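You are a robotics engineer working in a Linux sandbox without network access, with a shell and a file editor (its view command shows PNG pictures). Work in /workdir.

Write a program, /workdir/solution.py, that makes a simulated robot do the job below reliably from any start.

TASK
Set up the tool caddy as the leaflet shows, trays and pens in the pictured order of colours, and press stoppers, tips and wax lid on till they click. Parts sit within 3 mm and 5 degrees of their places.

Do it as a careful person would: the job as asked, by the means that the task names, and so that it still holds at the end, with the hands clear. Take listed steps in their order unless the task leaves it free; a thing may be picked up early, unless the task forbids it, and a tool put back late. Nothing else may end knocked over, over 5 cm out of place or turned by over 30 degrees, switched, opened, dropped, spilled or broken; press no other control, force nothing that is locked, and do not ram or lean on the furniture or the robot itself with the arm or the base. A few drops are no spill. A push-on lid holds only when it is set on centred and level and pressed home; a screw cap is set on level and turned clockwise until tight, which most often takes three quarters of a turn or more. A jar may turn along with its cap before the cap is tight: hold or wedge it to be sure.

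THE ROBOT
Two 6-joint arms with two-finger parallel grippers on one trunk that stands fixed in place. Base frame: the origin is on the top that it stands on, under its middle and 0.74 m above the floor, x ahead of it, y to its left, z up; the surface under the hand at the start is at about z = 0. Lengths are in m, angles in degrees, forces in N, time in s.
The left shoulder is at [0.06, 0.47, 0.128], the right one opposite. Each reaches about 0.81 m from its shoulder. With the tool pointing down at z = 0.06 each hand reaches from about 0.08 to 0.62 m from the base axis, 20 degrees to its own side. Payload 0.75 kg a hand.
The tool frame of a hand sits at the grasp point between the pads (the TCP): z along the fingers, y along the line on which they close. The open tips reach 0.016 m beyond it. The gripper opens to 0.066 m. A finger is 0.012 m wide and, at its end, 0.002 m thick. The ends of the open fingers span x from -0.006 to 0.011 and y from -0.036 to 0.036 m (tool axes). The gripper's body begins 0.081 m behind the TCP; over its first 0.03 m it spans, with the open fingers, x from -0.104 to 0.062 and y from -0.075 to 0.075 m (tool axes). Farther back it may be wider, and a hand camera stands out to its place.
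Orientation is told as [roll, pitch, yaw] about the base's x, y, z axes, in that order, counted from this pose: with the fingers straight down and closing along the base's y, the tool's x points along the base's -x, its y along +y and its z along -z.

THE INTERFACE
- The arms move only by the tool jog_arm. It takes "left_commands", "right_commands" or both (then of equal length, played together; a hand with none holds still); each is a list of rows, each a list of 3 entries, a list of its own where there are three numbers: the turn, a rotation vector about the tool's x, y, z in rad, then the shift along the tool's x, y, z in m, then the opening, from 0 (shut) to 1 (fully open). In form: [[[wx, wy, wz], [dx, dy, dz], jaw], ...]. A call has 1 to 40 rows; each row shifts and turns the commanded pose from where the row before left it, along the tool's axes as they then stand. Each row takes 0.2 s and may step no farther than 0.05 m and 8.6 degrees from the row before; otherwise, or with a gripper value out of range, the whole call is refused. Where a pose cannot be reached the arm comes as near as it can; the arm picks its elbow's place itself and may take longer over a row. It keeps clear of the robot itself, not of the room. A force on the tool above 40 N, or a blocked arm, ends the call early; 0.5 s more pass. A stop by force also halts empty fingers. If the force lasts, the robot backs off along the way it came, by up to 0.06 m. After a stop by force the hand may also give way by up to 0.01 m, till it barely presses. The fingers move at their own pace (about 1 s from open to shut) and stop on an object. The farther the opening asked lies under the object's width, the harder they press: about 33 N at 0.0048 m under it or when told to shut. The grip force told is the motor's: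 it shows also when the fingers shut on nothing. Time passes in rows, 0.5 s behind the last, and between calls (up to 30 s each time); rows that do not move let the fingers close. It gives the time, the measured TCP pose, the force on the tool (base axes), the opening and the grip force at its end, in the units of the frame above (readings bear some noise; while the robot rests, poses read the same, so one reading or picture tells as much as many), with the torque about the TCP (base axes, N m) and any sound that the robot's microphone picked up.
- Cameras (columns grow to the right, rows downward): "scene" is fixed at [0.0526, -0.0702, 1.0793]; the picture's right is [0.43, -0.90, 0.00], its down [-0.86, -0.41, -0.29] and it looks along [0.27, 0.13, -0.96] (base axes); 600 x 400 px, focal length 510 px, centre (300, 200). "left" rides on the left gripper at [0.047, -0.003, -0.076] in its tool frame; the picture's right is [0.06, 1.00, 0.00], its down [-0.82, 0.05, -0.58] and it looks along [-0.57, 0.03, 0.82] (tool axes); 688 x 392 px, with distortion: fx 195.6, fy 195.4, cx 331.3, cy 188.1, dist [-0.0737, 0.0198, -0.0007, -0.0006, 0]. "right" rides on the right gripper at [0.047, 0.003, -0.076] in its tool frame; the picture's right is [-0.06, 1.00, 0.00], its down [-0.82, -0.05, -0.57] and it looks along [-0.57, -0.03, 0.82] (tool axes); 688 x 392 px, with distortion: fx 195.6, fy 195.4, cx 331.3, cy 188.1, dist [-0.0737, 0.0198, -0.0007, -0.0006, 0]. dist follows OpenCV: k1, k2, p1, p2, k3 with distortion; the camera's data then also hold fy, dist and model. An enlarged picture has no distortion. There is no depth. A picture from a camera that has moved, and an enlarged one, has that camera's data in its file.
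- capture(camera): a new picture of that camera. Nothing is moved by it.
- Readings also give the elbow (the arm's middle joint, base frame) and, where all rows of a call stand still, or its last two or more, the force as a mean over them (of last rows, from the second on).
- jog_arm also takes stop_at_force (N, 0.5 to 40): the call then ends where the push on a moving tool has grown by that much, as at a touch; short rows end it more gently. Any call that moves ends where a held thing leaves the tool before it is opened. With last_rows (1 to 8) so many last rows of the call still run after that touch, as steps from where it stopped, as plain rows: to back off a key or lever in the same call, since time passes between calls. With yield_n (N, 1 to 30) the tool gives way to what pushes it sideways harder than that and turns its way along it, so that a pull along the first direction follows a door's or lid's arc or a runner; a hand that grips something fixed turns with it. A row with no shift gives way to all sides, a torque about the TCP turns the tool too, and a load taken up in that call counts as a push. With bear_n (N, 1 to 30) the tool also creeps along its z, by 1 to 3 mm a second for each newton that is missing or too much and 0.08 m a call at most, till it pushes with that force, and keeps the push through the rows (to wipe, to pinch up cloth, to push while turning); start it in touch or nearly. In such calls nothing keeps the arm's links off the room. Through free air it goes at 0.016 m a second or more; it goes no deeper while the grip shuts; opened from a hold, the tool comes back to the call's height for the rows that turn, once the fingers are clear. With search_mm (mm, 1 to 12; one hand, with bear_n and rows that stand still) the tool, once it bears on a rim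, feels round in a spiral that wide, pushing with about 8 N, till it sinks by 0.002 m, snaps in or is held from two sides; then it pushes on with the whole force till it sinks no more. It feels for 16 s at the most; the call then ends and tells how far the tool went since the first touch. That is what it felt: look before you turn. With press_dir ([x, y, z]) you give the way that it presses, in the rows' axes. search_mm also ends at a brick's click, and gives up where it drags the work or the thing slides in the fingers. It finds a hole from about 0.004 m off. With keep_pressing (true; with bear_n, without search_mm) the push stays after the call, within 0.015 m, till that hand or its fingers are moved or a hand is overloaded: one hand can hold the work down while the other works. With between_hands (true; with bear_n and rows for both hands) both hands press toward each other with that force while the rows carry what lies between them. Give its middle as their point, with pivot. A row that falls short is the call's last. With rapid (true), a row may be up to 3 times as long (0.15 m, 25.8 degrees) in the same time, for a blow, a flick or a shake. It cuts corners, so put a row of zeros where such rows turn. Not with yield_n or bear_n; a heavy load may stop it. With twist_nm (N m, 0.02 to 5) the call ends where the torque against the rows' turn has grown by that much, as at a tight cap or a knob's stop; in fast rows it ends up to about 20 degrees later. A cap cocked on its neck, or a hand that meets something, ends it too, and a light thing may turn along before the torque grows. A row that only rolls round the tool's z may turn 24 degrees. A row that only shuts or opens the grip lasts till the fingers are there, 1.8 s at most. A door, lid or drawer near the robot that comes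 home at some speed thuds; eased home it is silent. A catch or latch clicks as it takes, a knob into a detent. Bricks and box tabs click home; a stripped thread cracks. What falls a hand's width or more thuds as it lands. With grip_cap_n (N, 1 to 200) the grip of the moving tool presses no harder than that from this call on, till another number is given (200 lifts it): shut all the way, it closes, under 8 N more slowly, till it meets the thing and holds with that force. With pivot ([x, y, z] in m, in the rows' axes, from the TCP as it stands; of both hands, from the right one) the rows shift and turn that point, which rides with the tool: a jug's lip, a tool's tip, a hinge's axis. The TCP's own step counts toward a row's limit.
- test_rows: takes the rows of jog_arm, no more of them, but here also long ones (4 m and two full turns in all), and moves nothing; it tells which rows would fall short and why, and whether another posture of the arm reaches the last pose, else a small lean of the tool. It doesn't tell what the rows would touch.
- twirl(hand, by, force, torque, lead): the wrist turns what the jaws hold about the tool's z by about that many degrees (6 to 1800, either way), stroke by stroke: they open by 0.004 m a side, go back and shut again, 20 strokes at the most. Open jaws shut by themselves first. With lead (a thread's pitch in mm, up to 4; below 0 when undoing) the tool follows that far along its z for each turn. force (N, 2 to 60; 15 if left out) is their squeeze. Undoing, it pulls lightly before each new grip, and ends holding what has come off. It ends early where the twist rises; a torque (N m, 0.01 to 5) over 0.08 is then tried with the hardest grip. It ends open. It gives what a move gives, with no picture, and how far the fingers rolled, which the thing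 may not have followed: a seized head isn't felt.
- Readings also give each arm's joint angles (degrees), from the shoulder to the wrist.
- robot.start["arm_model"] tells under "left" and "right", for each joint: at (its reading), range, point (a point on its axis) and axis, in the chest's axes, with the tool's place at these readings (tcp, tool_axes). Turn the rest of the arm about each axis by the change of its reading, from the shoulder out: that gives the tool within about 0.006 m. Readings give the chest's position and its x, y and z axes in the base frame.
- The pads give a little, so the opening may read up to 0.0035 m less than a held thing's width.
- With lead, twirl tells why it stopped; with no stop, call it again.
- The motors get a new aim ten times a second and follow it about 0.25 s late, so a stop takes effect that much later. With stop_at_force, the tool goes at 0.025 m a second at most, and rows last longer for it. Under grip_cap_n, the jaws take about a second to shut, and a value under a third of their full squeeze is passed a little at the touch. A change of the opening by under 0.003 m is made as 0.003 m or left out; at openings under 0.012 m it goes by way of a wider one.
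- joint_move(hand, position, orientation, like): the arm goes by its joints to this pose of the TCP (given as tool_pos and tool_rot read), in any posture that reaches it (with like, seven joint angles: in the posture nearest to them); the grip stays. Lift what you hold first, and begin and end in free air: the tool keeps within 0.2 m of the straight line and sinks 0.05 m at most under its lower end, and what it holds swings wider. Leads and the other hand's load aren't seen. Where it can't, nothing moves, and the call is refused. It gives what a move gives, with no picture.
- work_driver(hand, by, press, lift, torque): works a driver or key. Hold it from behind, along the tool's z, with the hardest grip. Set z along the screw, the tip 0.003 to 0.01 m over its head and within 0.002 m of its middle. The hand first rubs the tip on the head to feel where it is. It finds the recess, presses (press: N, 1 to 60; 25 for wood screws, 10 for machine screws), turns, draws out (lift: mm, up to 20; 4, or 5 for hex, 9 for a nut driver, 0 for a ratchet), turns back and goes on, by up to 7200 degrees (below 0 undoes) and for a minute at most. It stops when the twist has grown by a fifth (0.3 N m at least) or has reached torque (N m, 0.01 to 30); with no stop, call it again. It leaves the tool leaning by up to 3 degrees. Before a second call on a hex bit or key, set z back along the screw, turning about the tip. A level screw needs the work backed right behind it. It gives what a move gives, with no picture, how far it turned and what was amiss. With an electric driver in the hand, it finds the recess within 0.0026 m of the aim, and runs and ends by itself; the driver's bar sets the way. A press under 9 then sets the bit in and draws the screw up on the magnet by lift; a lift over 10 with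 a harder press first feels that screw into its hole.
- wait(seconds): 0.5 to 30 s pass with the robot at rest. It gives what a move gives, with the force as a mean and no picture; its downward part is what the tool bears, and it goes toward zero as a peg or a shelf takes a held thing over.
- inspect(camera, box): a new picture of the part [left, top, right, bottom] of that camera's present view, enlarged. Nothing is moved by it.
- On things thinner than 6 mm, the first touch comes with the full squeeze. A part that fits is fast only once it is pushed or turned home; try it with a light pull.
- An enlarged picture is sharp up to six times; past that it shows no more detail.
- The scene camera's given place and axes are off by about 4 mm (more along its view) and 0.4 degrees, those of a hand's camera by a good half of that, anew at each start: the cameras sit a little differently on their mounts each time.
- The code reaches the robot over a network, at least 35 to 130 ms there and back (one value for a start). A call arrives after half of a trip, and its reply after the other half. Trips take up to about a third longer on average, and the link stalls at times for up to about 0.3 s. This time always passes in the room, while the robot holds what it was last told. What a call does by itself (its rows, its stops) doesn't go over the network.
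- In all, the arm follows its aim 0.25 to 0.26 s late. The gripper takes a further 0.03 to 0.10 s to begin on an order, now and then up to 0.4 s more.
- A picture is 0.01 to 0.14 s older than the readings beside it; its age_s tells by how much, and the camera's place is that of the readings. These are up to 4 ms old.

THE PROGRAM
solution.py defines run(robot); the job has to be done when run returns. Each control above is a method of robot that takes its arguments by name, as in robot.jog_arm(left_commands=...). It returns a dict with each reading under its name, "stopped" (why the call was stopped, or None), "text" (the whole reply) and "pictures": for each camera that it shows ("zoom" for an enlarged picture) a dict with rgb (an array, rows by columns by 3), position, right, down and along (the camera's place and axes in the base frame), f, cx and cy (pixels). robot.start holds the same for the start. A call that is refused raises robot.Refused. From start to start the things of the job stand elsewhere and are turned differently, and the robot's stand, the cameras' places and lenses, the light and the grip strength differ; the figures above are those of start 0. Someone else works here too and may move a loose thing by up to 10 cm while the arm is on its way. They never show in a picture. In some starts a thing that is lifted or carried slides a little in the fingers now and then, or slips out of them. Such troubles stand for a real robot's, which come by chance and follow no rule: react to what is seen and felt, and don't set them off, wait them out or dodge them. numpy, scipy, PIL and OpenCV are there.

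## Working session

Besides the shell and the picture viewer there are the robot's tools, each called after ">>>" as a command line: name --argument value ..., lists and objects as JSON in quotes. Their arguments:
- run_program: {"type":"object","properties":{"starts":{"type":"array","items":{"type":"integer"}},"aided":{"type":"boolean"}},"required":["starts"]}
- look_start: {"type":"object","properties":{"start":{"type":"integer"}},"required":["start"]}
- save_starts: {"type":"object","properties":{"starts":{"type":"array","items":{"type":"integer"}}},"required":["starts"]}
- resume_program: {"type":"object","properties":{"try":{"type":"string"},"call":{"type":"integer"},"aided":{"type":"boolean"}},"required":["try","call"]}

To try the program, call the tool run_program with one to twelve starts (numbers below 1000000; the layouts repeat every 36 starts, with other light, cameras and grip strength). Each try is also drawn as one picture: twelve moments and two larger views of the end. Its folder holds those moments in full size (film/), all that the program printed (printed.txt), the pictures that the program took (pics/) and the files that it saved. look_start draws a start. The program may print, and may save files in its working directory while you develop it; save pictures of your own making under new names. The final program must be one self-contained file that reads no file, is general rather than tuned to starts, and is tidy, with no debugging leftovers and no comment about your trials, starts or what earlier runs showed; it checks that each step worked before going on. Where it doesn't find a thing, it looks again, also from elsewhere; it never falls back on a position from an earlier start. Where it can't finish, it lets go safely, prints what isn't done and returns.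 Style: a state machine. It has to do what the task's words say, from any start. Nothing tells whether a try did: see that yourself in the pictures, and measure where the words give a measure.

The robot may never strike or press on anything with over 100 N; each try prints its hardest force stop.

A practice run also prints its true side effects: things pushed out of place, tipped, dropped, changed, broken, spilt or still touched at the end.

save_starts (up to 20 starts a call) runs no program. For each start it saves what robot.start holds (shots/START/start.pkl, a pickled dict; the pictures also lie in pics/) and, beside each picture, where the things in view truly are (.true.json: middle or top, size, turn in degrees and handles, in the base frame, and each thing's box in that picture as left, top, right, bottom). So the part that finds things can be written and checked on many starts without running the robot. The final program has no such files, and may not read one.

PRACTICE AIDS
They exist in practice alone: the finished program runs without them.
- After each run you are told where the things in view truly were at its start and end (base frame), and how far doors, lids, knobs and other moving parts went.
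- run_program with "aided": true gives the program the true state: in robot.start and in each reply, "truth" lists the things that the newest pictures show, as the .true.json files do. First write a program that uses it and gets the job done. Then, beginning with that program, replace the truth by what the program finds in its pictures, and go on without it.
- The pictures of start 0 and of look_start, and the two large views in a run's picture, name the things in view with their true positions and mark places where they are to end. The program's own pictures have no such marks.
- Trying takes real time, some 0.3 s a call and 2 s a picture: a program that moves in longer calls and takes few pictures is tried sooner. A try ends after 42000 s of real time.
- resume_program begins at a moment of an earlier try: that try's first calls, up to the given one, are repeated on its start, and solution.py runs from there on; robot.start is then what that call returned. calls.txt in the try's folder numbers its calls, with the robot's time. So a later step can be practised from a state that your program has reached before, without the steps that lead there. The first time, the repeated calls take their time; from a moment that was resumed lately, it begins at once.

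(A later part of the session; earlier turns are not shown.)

View /workdir/v/a.png

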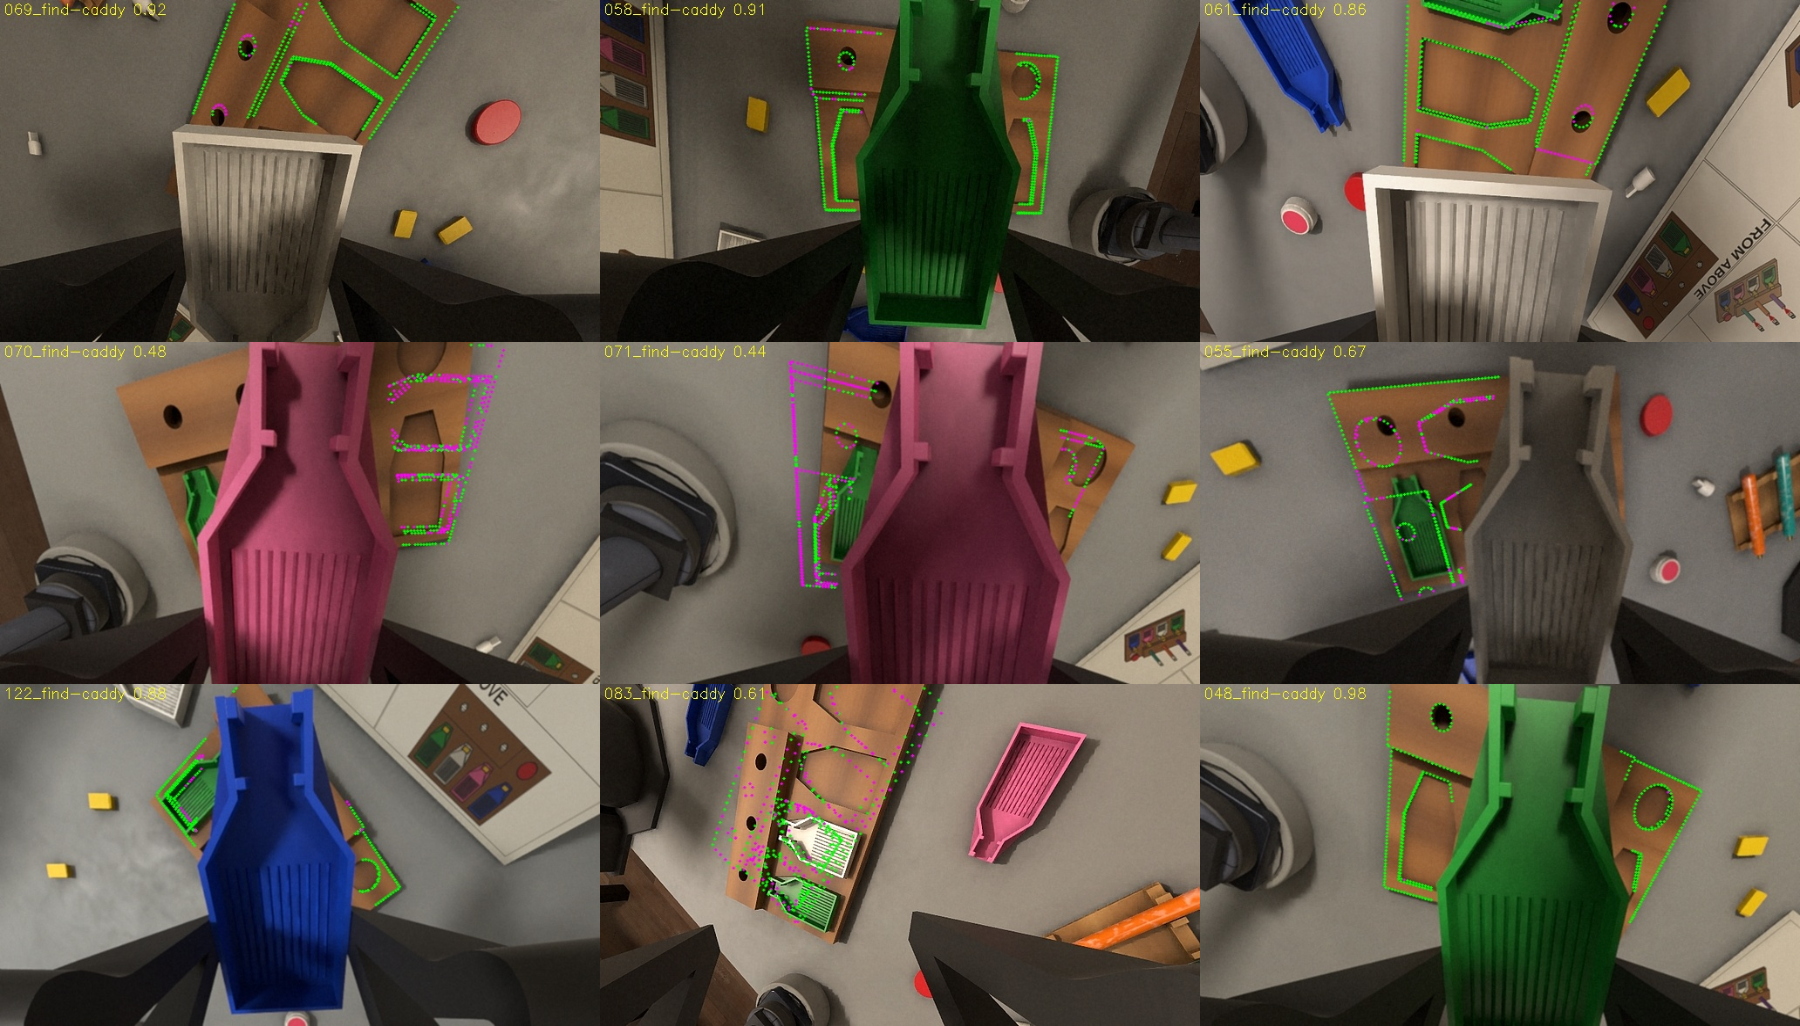

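```bash
cd /workdir && ls && wc -l src/*.py && cat src/job.py
```

```text
__pycache__
a.txt
b.txt
build.py
built.py
built_039.py
built_045.py
built_059.py
built_065.py
built_069.py
built_072.py
built_077.py
cal.pkl
cal2.pkl
cal3.pkl
chk.py
conf.json
dev.py
devrun.py
dg.py
e1.py
ed.py
ends.py
exp1.py
fv.py
j74.pkl
leaf.pkl
log7.pkl
mont.py
names.py
off.py
pens.pkl
pens.py
pics
probe.py
probe2.pkl
pv.py
refine.py
replay.py
rs.py
runs
shapes_dev.py
shots
solution.py
src
src_bak1
src_bak2
src_bak3
src_bak4
src_bak5
src_bak6
src_bak7
start0
stat0.pkl
stat1.pkl
stub.py
t1.py
t10.py
t11.py
t12.py
t13.py
t14.py
t15.py
t16.py
t17.py
t18.py
t19.py
t2.py
t20.py
t21.py
t22.py
t23.py
t24.py
t25.py
t26.py
t27.py
t28.py
t29.py
t3.py
t30.py
t31.py
t32.py
t33.py
t34.py
t35.py
t36.py
t37.py
t38.py
t39.py
t4.py
t40.py
t41.py
t42.py
t43.py
t44.py
t45.py
t46.py
t47.py
t48.py
t49.py
t5.py
t50.py
t51.py
t52.py
t53.py
t54.py
t55.py
t56.py
t57.py
t58.py
t59.py
t6.py
t60.py
t61.py
t62.py
t63.py
t64.py
t65.py
t66.py
t67.py
t68.py
t69.py
t7.py
t70.py
t71.py
t72.py
t73.py
t74.py
t75.py
t76.py
t77.py
t78.py
t79.py
t8.py
t80.py
t80_0.npy
t80_1.npy
t81.py
t9.py
tr.sh
truthlist.py
v
vw.py
walls.pkl
   240 src/arm.py
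   373 src/fit.py
   154 src/geom.py
   448 src/job.py
   317 src/look.py
   214 src/parts.py
   227 src/plan.py
   408 src/sight.py
    38 src/tracing.py
   299 src/world.py
  2718 total
from look import *

# ------------------------------------------------------------------ the job

MOST_SETBACKS, MOST_TRIES, MOST_TAMPS = 8, 3, 3
PUSHES = (5, 10, 15, 20, 25)
HARD_PUSHES = PUSHES + (29, 33, 37)
OVER_SEAT = 0.025


class Job:
    """The state machine: each state does one step, checks it, and gives the next state."""

    def __init__(self, robot):
        self.arms = [Arm(robot, "left"), Arm(robot, "right")]
        self.world = World(self.arms)
        self.lookout = Lookout(self.world)
        self.views = self.thing = self.grasp = self.target = None
        self.to_seat, self.sought, self.seat_error = False, False, np.eye(4)
        self.tries = self.clicks = self.setbacks = self.reviews = 0

    @property
    def arm(self):
        return self.grasp.arm

    def clicked(self):
        """Whether the part has clicked since it was picked up; it may do so only as the fingers let go."""
        return self.thing.kind.catch > 0 and sum(arm.clicks for arm in self.arms) > self.clicks

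    # Getting ready

    def start(self):
        for arm in self.arms:
            arm.reset(arm.parking)
        return self.survey

    def survey(self):
        self.views = self.lookout.sweep()
        self.world.caddy = self.lookout.rough_caddies(self.views)[0]
        self.world.middle = self.world.caddy[1, 3]
        return self.calibrate

    def calibrate(self):
        for arm in self.arms[::-1]:
            self.lookout.calibrate(arm, (0.36, 0.42), 0.29, 4)
        if not self.lookout.calibrated(2):
            raise Setback("the caddy can't be made out")
        self.lookout.find_leaflet(self.views)
        self.world.margin = TRAVEL_MARGIN
        for arm in self.arms:
            self.lookout.calibrate(arm, (0.22, 0.3), 0.12, 4)
        if not self.lookout.calibrated(5):
            raise Setback("the caddy can't be made out")
        self.lookout.find_leaflet(self.views)
        trace("zeros", *[a.zeros / RAD for a in self.arms], "caddy", self.world.caddy[:2, 3] * 1000)
        return self.read_leaflet

    def read_leaflet(self):
        tray_colours, pen_colours = self.lookout.read_orders()
        trays = [Thing(TRAY, colour, seat) for colour, seat in zip(tray_colours, TRAY_SEATS)]
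        pens = [Thing(PEN, colour, seat) for colour, seat in zip(pen_colours, PEN_SEATS)]
        pot = Thing(POT, "wax", POT_SEAT)
        self.world.things = (trays + [Thing(STOPPER, "yellow", STOPPER_SEAT, tray) for tray in trays]
                             + [pot, Thing(LID, "red", LID_SEAT, pot)]
                             + pens + [Thing(TIP, "white", TIP_SEAT, pen) for pen in pens])
        self.lookout.find_parts(self.views, SURE_MERIT)
        caddies = self.lookout.rough_caddies(self.views)
        while self.lookout.sweeps < 3 and any(t.T is None for t in self.world.things):
            views = self.lookout.sweep()
            self.lookout.find_parts(views, SURE_MERIT)
            self.views += views
        self.lookout.find_parts(self.views)
        self.world.map_clutter(self.views, caddies)
        self.views = None
        return self.choose

    # Taking a part

    def choose(self):
        """Takes the parts in the leaflet's order; one that the pens would wall in is moved aside before them."""
        for thing in self.world.things:
            thing.given_up |= bool(thing.host and thing.host.given_up)
        left = [t for t in self.world.things if t.open]
        self.thing = left[0] if left else None
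        if not left:
            self.reviews += 1
            return self.review if self.reviews < 4 else self.finish
        if self.thing.kind in (PEN, TIP):
            unmoved = (t for t in left[1:] if t.T is not None and not t.moves)
            self.thing = next((t for t in unmoved if Planner(self.world, t).walled_in()), self.thing)
        return self.locate

    def locate(self):
        return self.plan if self.thing.T is not None and self.lookout.examine(self.thing) else self.search

    def search(self):
        self.lookout.find_caddy()
        self.lookout.find_parts(self.lookout.sweep())
        raise Setback("it was not where it was thought to be")

    def plan(self):
        planner = Planner(self.world, self.thing)
        self.grasp, self.target, self.to_seat = planner.choose(planner.picks())
        self.thing.tried.append((self.arm, (self.thing.T @ self.grasp.G)[:3, :3]))
        trace("plan", self.arm.name, self.to_seat, self.grasp.width * 1000, (self.thing.T @ self.grasp.G)[2, :3], (self.target @ self.grasp.G)[2, :3])
        return self.pick

    def take(self):
        """Closes the hand on the part."""
        thing, grasp, arm = self.thing, self.grasp, self.arm
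        self.world.travel(arm, shifted(thing.T @ grasp.G, grasp.way), grasp.width + grasp.spare)
        fit = self.lookout.lying(arm, thing)
        if fit.score < GOOD_FIT or gap(fit.T, thing.T)[0] > 0.006:
            raise Setback("it has moved")
        roll = offset_of(thing.T, fit.T)[5] * (thing.kind is TIP)
        tool = fit.T @ pose(rz(-roll)) @ grasp.G
        thing.T = fit.T
        arm.move(shifted(tool, 0.012 * unit(grasp.way)))
        arm.settle(tool, FINGER_END, 0.0009)
        arm.grip(max(0.0, grasp.width - 0.012))
        trace("width", arm.width * 1000, arm.reply[arm.name + "_grip_force"])
        if not self.gripping():
            raise Setback("the fingers didn't close on it")
        aside = apply(inv(arm.tool()) @ tool, FINGER_END)[1]
        arm.thing, arm.hold = thing, shifted(inv(arm.tool()) @ thing.T, -aside * Y)
        return tool

    def present_grasp(self):
        return Grasp(self.arm, inv(self.arm.hold), self.grasp.width, measured=True)

    def gripping(self):
        return -0.005 < self.arm.width - self.grasp.width < 0.002

    def pick(self):
        self.clicks = sum(arm.clicks for arm in self.arms)
        self.arm.move(shifted(self.take(), self.grasp.way))
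        self.tries, self.thing.tamps, self.sought = 0, 0, False
        if not self.lookout.held(self.arm, doubt=0.001):
            raise Setback("it doesn't sit in the hand as it should")
        return self.carry if self.to_seat else self.set_down

    def set_down(self):
        arm, thing = self.arm, self.thing
        planner = Planner(self.world, thing)
        way = planner.approach(self.grasp, self.target, LET_GO, planner.now)
        self.world.travel(arm, shifted(self.target, HOVER * Z if way is None else way) @ inv(arm.hold))
        self.lookout.held(arm)
        tool = self.target @ inv(arm.hold)
        arm.settle(shifted(tool, 0.004 * Z), FINGER_END, 0.0015)
        arm.move(tool, free=False)
        self.let_go(HOVER * Z if way is None else way)
        thing.T = thing.kind.resting(thing.kind.levelled(thing.T[:3, :3]), thing.middle)
        thing.moves, thing.tried = thing.moves + 1, []
        if thing.moves > 4:
            raise Setback("moving it doesn't bring it nearer to its place")
        return self.review if self.tries >= MOST_TRIES else self.choose

    def let_go(self, way):
        arm = self.arm
        self.thing.T = arm.tool() @ arm.hold
        arm.grip(self.grasp.width + LET_GO)
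        arm.thing = None
        arm.move(shifted(arm.tool(), way))

    # Putting it in its place

    def aim(self):
        """The part's pose in its seat, in the turn that is nearest to the planned one."""
        self.target = self.thing.kind.nearest(self.world.place_of(self.thing) @ self.seat_error, self.target)
        return self.target

    def over_seat(self):
        return shifted(self.aim(), (self.thing.kind.sink + OVER_SEAT) * Z) @ inv(self.arm.hold)

    def carry(self):
        self.seat_error = np.eye(4)
        self.world.travel(self.arm, self.over_seat())
        return self.align

    def align(self):
        """Measures the hold and the seat from just above it."""
        arm, thing, world, lookout = self.arm, self.thing, self.world, self.lookout
        if not lookout.held(arm):
            raise Setback("it doesn't sit in the hand as it should")
        turned = gap(arm.tool(), self.over_seat())[1] > 6 * RAD
        if turned or not Planner(world, thing).enters(self.present_grasp(), self.aim()):
            return self.replan
        view = arm.look(apply(world.caddy, CADDY.corners))
        seen = lookout.caddy_in(view, 0.003, least=GOOD_FIT if self.sought else SURE_FIT, shifts=EDGE_SHIFTS)
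        if not seen and not self.sought:
            return self.seek
        view = arm.look(apply(self.aim(), level(circle(0.045, count=8), thing.kind.sink)))
        if not lookout.caddy_in(view, 0.001) and not seen:
            return self.seek
        if thing.host:
            self.seat_error = inv(world.place_of(thing)) @ lookout.host_in(view, thing.host) @ thing.seat
        return self.insert

    def seek(self):
        """Looks for the caddy from farther off, since it isn't plainly where it was."""
        before = self.world.caddy
        self.tries, self.sought = self.tries + self.sought, True
        self.lookout.find_caddy()
        if gap(before, self.world.caddy)[0] < 0.003 and self.tries >= 2:
            raise Setback("its seat can't be seen")
        return self.replan

    def miss(self):
        """Where the held part's foot is against its seat, in the seat's axes."""
        miss = offset_of(self.target, self.arm.tool() @ self.arm.hold)
        trace("miss", miss[:3] * 1000, miss[3:] / RAD, "force", self.arm.force)
        return miss

    def insert(self):
        arm, kind = self.arm, self.thing.kind
        self.target = shifted(self.aim(), 0.0008 * (self.tries > 1) * unit(np.r_[self.world.random.normal(size=2), 0]))
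        first, *rest = [T @ inv(arm.hold) for T in entry(kind, self.target, inv(arm.hold))]
        arm.move(shifted(first, 0.004 * Z))
        arm.settle(first, arm.hold[:3, 3], kind.slack)
        for tool in rest:
            arm.move(tool, step=0.003, free=False)
            trace_call(self.miss())
        return self.press

    def push(self, force):
        """Pushes the held part on along its seat's axis; gives how far it still has to go."""
        axis = self.target[:3, 2]
        self.arm.bear(shifted(self.target, (self.miss()[2] - 0.0015) * axis) @ inv(self.arm.hold),
                      self.arm.hold[:3, 3], -force * axis)
        return self.miss()[2]

    def drive_home(self, forces):
        """Pushes harder and harder till the part clicks or the fingers slide; false if it stands on the seat's rim."""
        arm, thing, kind = self.arm, self.thing, self.thing.kind
        entered = True
        for force in forces:
            if self.clicked():
                break
            left = self.push(force)
            entered = thing.seated or left < kind.sink - min(force, 15) * 0.0001
            if force >= 10 and (not entered or left < kind.catch - 0.0032 or np.linalg.norm(arm.force) > 33):
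                break
        arm.ease()
        return entered

    def lodged(self):
        """Whether a part that hasn't clicked is seen so far in its seat that it stays there by itself."""
        seen, miss = self.lookout.held(self.arm), self.miss()
        return (seen and -0.004 < miss[2] < min(self.thing.kind.sink - 0.0005, 0.011)
                and np.linalg.norm(miss[:2]) < 0.007 and np.linalg.norm(miss[3:5]) < 20 * RAD)

    def press(self):
        kind = self.thing.kind
        if kind.catch:
            entered = self.drive_home(PUSHES)
            stays = self.clicked() or entered and self.lodged()
        else:
            stays = self.push(4) < (0.006 if kind is PEN else 0.003)
            self.arm.ease()
        if not stays:
            return self.withdraw
        self.let_go((kind.sink + 0.03) * Z)
        return self.check

    def withdraw(self):
        """Lifts the part for a new try; a tip, which may stick on its nib, too little to draw the pen out."""
        arm, kind = self.arm, self.thing.kind
        left = self.miss()[2]
        self.lookout.held(arm)
        heights = max(left, self.miss()[2]), kind.sink + (0.008 if kind is TIP else OVER_SEAT)
        if np.linalg.norm(self.miss()[3:5]) < 20 * RAD:
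            arm.move(*(shifted(self.target, height * Z) @ inv(arm.hold) for height in heights))
        else:
            arm.move(shifted(arm.tool(), (kind.sink + OVER_SEAT - left) * Z))
        self.tries += 1
        if self.tries > MOST_TRIES:
            raise Setback("it doesn't go home")
        return self.align

    def tamp(self):
        """Presses a part that is lodged in its seat home with the fingers' ends, which can't slide on it."""
        thing = self.thing
        thing.tamps += 1
        picks = Planner(self.world, thing).picks(thing.kind.tamps)
        self.take_again(g for down in (-0.96, -0.85) for _, g in picks if g.G[2, 2] < down)
        self.arm.hold = shifted(self.arm.hold, -TAMP_GAP * Z)
        self.target = thing.kind.nearest(self.world.place_of(thing), thing.T)
        self.drive_home(HARD_PUSHES)
        self.let_go(self.grasp.way)
        return self.check

    def take_again(self, options):
        """Closes the hand on a part in its seat with the first of these grasps."""
        self.grasp = next(options, None)
        if self.grasp is None:
            raise Setback("no hand can get at it in its seat")
        self.take()

    def check(self):
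        """Looks at a part that was let go in its seat; one that sits amiss is set in anew."""
        thing, kind, world = self.thing, self.thing.kind, self.world
        thing.clicked = self.clicked()
        proud, seat = kind.catch * thing.loose, world.place_of(thing)
        if kind.catch:
            thing.T = seat @ pose(rz(heading((inv(seat) @ thing.T)[:3, 0])), proud * Z)
        fit = self.lookout.in_place(thing)
        seat = world.place_of(thing)
        miss = offset_of(kind.nearest(seat, fit.T), fit.T)
        thing.T, thing.seated = fit.T, False
        if fit.score < GOOD_FIT:
            thing.clicked = False
            raise Setback("it is not in its seat")
        amiss = miss[2] > (0.008 if kind is PEN else 0.0035 + proud / 2) or np.linalg.norm(miss[3:5]) > 5 * RAD
        if amiss and not thing.clicked and (kind is not TIP or thing.tamps >= MOST_TAMPS):
            thing.setbacks += 1
            return self.plan if thing.setbacks < MOST_SETBACKS else self.recover
        thing.seated = True
        aside = np.clip((inv(seat) @ fit.T)[:2, 3], -0.0005, 0.0005)
        thing.T = seat @ pose(rz(miss[5] if kind is TIP else 0), np.r_[aside, proud])
        if thing.loose and thing.tamps < MOST_TAMPS:
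            return self.tamp
        return self.check_blade if kind is TIP else self.choose

    def check_blade(self):
        thing = self.thing
        thing.T = thing.T @ pose(rz(self.lookout.blade(thing)))
        thing.askew = offset_of(thing.kind.nearest(self.world.place_of(thing), thing.T), thing.T)[5]
        trace("askew", thing.askew / RAD)
        return self.turn if abs(thing.askew) > 2.2 * RAD and thing.turns < 4 else self.choose

    def turn(self):
        """Takes a seated tip again and turns it, with its pen, till its blade lies as the leaflet shows."""
        thing = self.thing
        thing.turns += 1
        self.take_again(g for _, g in Planner(self.world, thing).picks() if abs(g.G[2, 1]) < 0.5)
        self.arm.move(self.arm.tool() @ self.arm.hold @ pose(rz(-thing.askew)) @ inv(self.arm.hold), rows=5, free=False)
        self.let_go(self.grasp.way)
        return self.check

    def review(self):
        """Looks over the whole caddy; what isn't in its place is done again, and once also what was given up."""
        for thing in (t for t in self.world.things if t.given_up and self.reviews == 1):
            thing.given_up, thing.setbacks, thing.moves = False, MOST_SETBACKS - 4, 0
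        for thing in self.lookout.doubtful():
            if self.lookout.in_place(thing).score < GOOD_FIT:
                thing.seated = thing.clicked = False
        return self.choose if any(t.open for t in self.world.things) else self.finish

    # After a setback

    def replan(self):
        """Finds a new way for the part that the hand holds: to its seat, or after many tries to the table."""
        arm, thing = self.arm, self.thing
        may_seat = self.lookout.held(arm) and self.tries < MOST_TRIES and thing.open
        thing.T = arm.tool() @ arm.hold
        planner = Planner(self.world, thing)
        self.grasp, self.target, self.to_seat = planner.choose([(0.0, self.present_grasp())], may_seat)
        return self.carry if self.to_seat else self.set_down

    def recover(self):
        """Frees the arms, and goes on with what the hand holds or by looking again."""
        thing, world = self.thing, self.world
        for arm in self.arms:
            if arm.thing and (thing.seated or self.clicked()):
                return self.release
            if arm.thing and not self.gripping():
                thing.T = thing.kind.resting(thing.kind.rests[0][0], apply(arm.tool(), FINGER_END))
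                arm.thing = None
            if not arm.thing and arm.width < 0.05 and arm.astray | (arm.reply[arm.name + "_grip_force"] > 5):
                arm.aim = arm.q.copy() if arm.astray else arm.aim
                arm.grip(arm.width + 0.012)
                arm.astray = True
            if arm.astray:
                arm.regain()
        if thing is None:
            return self.finish if self.setbacks > 3 else self.review if world.things else self.start
        self.tries += 1
        thing.given_up = thing.setbacks >= MOST_SETBACKS and not thing.seated
        if self.grasp and self.arm.thing:
            return self.replan if self.tries <= MOST_TRIES + 2 else self.lay_down
        if thing.open and thing.setbacks > 2:
            world.postpone(thing)
        return self.check if thing.seated else self.choose

    def release(self):
        """Lets go of a part that is in its seat, though the move was cut short."""
        arm = self.arm
        if arm.astray:
            arm.aim, arm.push, arm.astray = arm.q.copy(), 0.0, False
            arm.move(self.aim() @ inv(arm.hold), step=0.003)
        self.let_go((self.thing.kind.sink + 0.03) * Z)
        arm.reset(arm.q)
        return self.check

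    def setback(self, why):
        """Counts a setback against the part in hand, or against the job as a whole."""
        counted = self.thing or self
        counted.setbacks += 1
        print(f"{self.thing.name if self.thing else 'job'}: {why}")
        if counted.setbacks < MOST_SETBACKS + 3:
            return self.recover
        return self.abandon if counted.setbacks < MOST_SETBACKS + 6 and self.thing else None

    def lay_down(self):
        """Takes the part over bare table just as the hand holds it, lowers it and lets go."""
        arm, thing, world = self.arm, self.thing, self.world
        thing.T = arm.tool() @ arm.hold
        steps = [(T[:3, 3] - thing.middle) * [1, 1, 0] for T in Planner(world, thing).spots(UPRIGHT, 30)]
        for step in sorted(steps, key=np.linalg.norm):
            if world.reach(arm, arm.solve(shifted(arm.tool(), step))):
                break
        arm.move(world.lowest(arm))
        self.let_go(HOVER * Z)
        R = thing.T[:3, :3]
        thing.T = thing.kind.resting(R if R[2, 2] > 0.995 else thing.kind.levelled(R), thing.middle)
        return self.choose

    def abandon(self):
        """Gives the part up."""
        self.thing.given_up = True
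        for arm in self.arms:
            if arm.astray:
                arm.regain()
        return self.lay_down if self.grasp and self.arm.thing else self.choose

    def finish(self):
        self.thing = None
        for arm in self.arms:
            self.world.park(arm)
        return None

    def report(self):
        left = [t.name for t in self.world.things if not t.seated or t.loose or abs(t.askew) > 5 * RAD]
        if not self.world.things:
            print("Nothing is done.")
        else:
            print("Not done: " + ", ".join(left) if left else "The caddy is set up.")


def run(robot):
    job = Job(robot)
    state = job.start
    while state:
        try:
            state = state()
        except Exception as why:
            state = job.setback(why)
    job.report()
```

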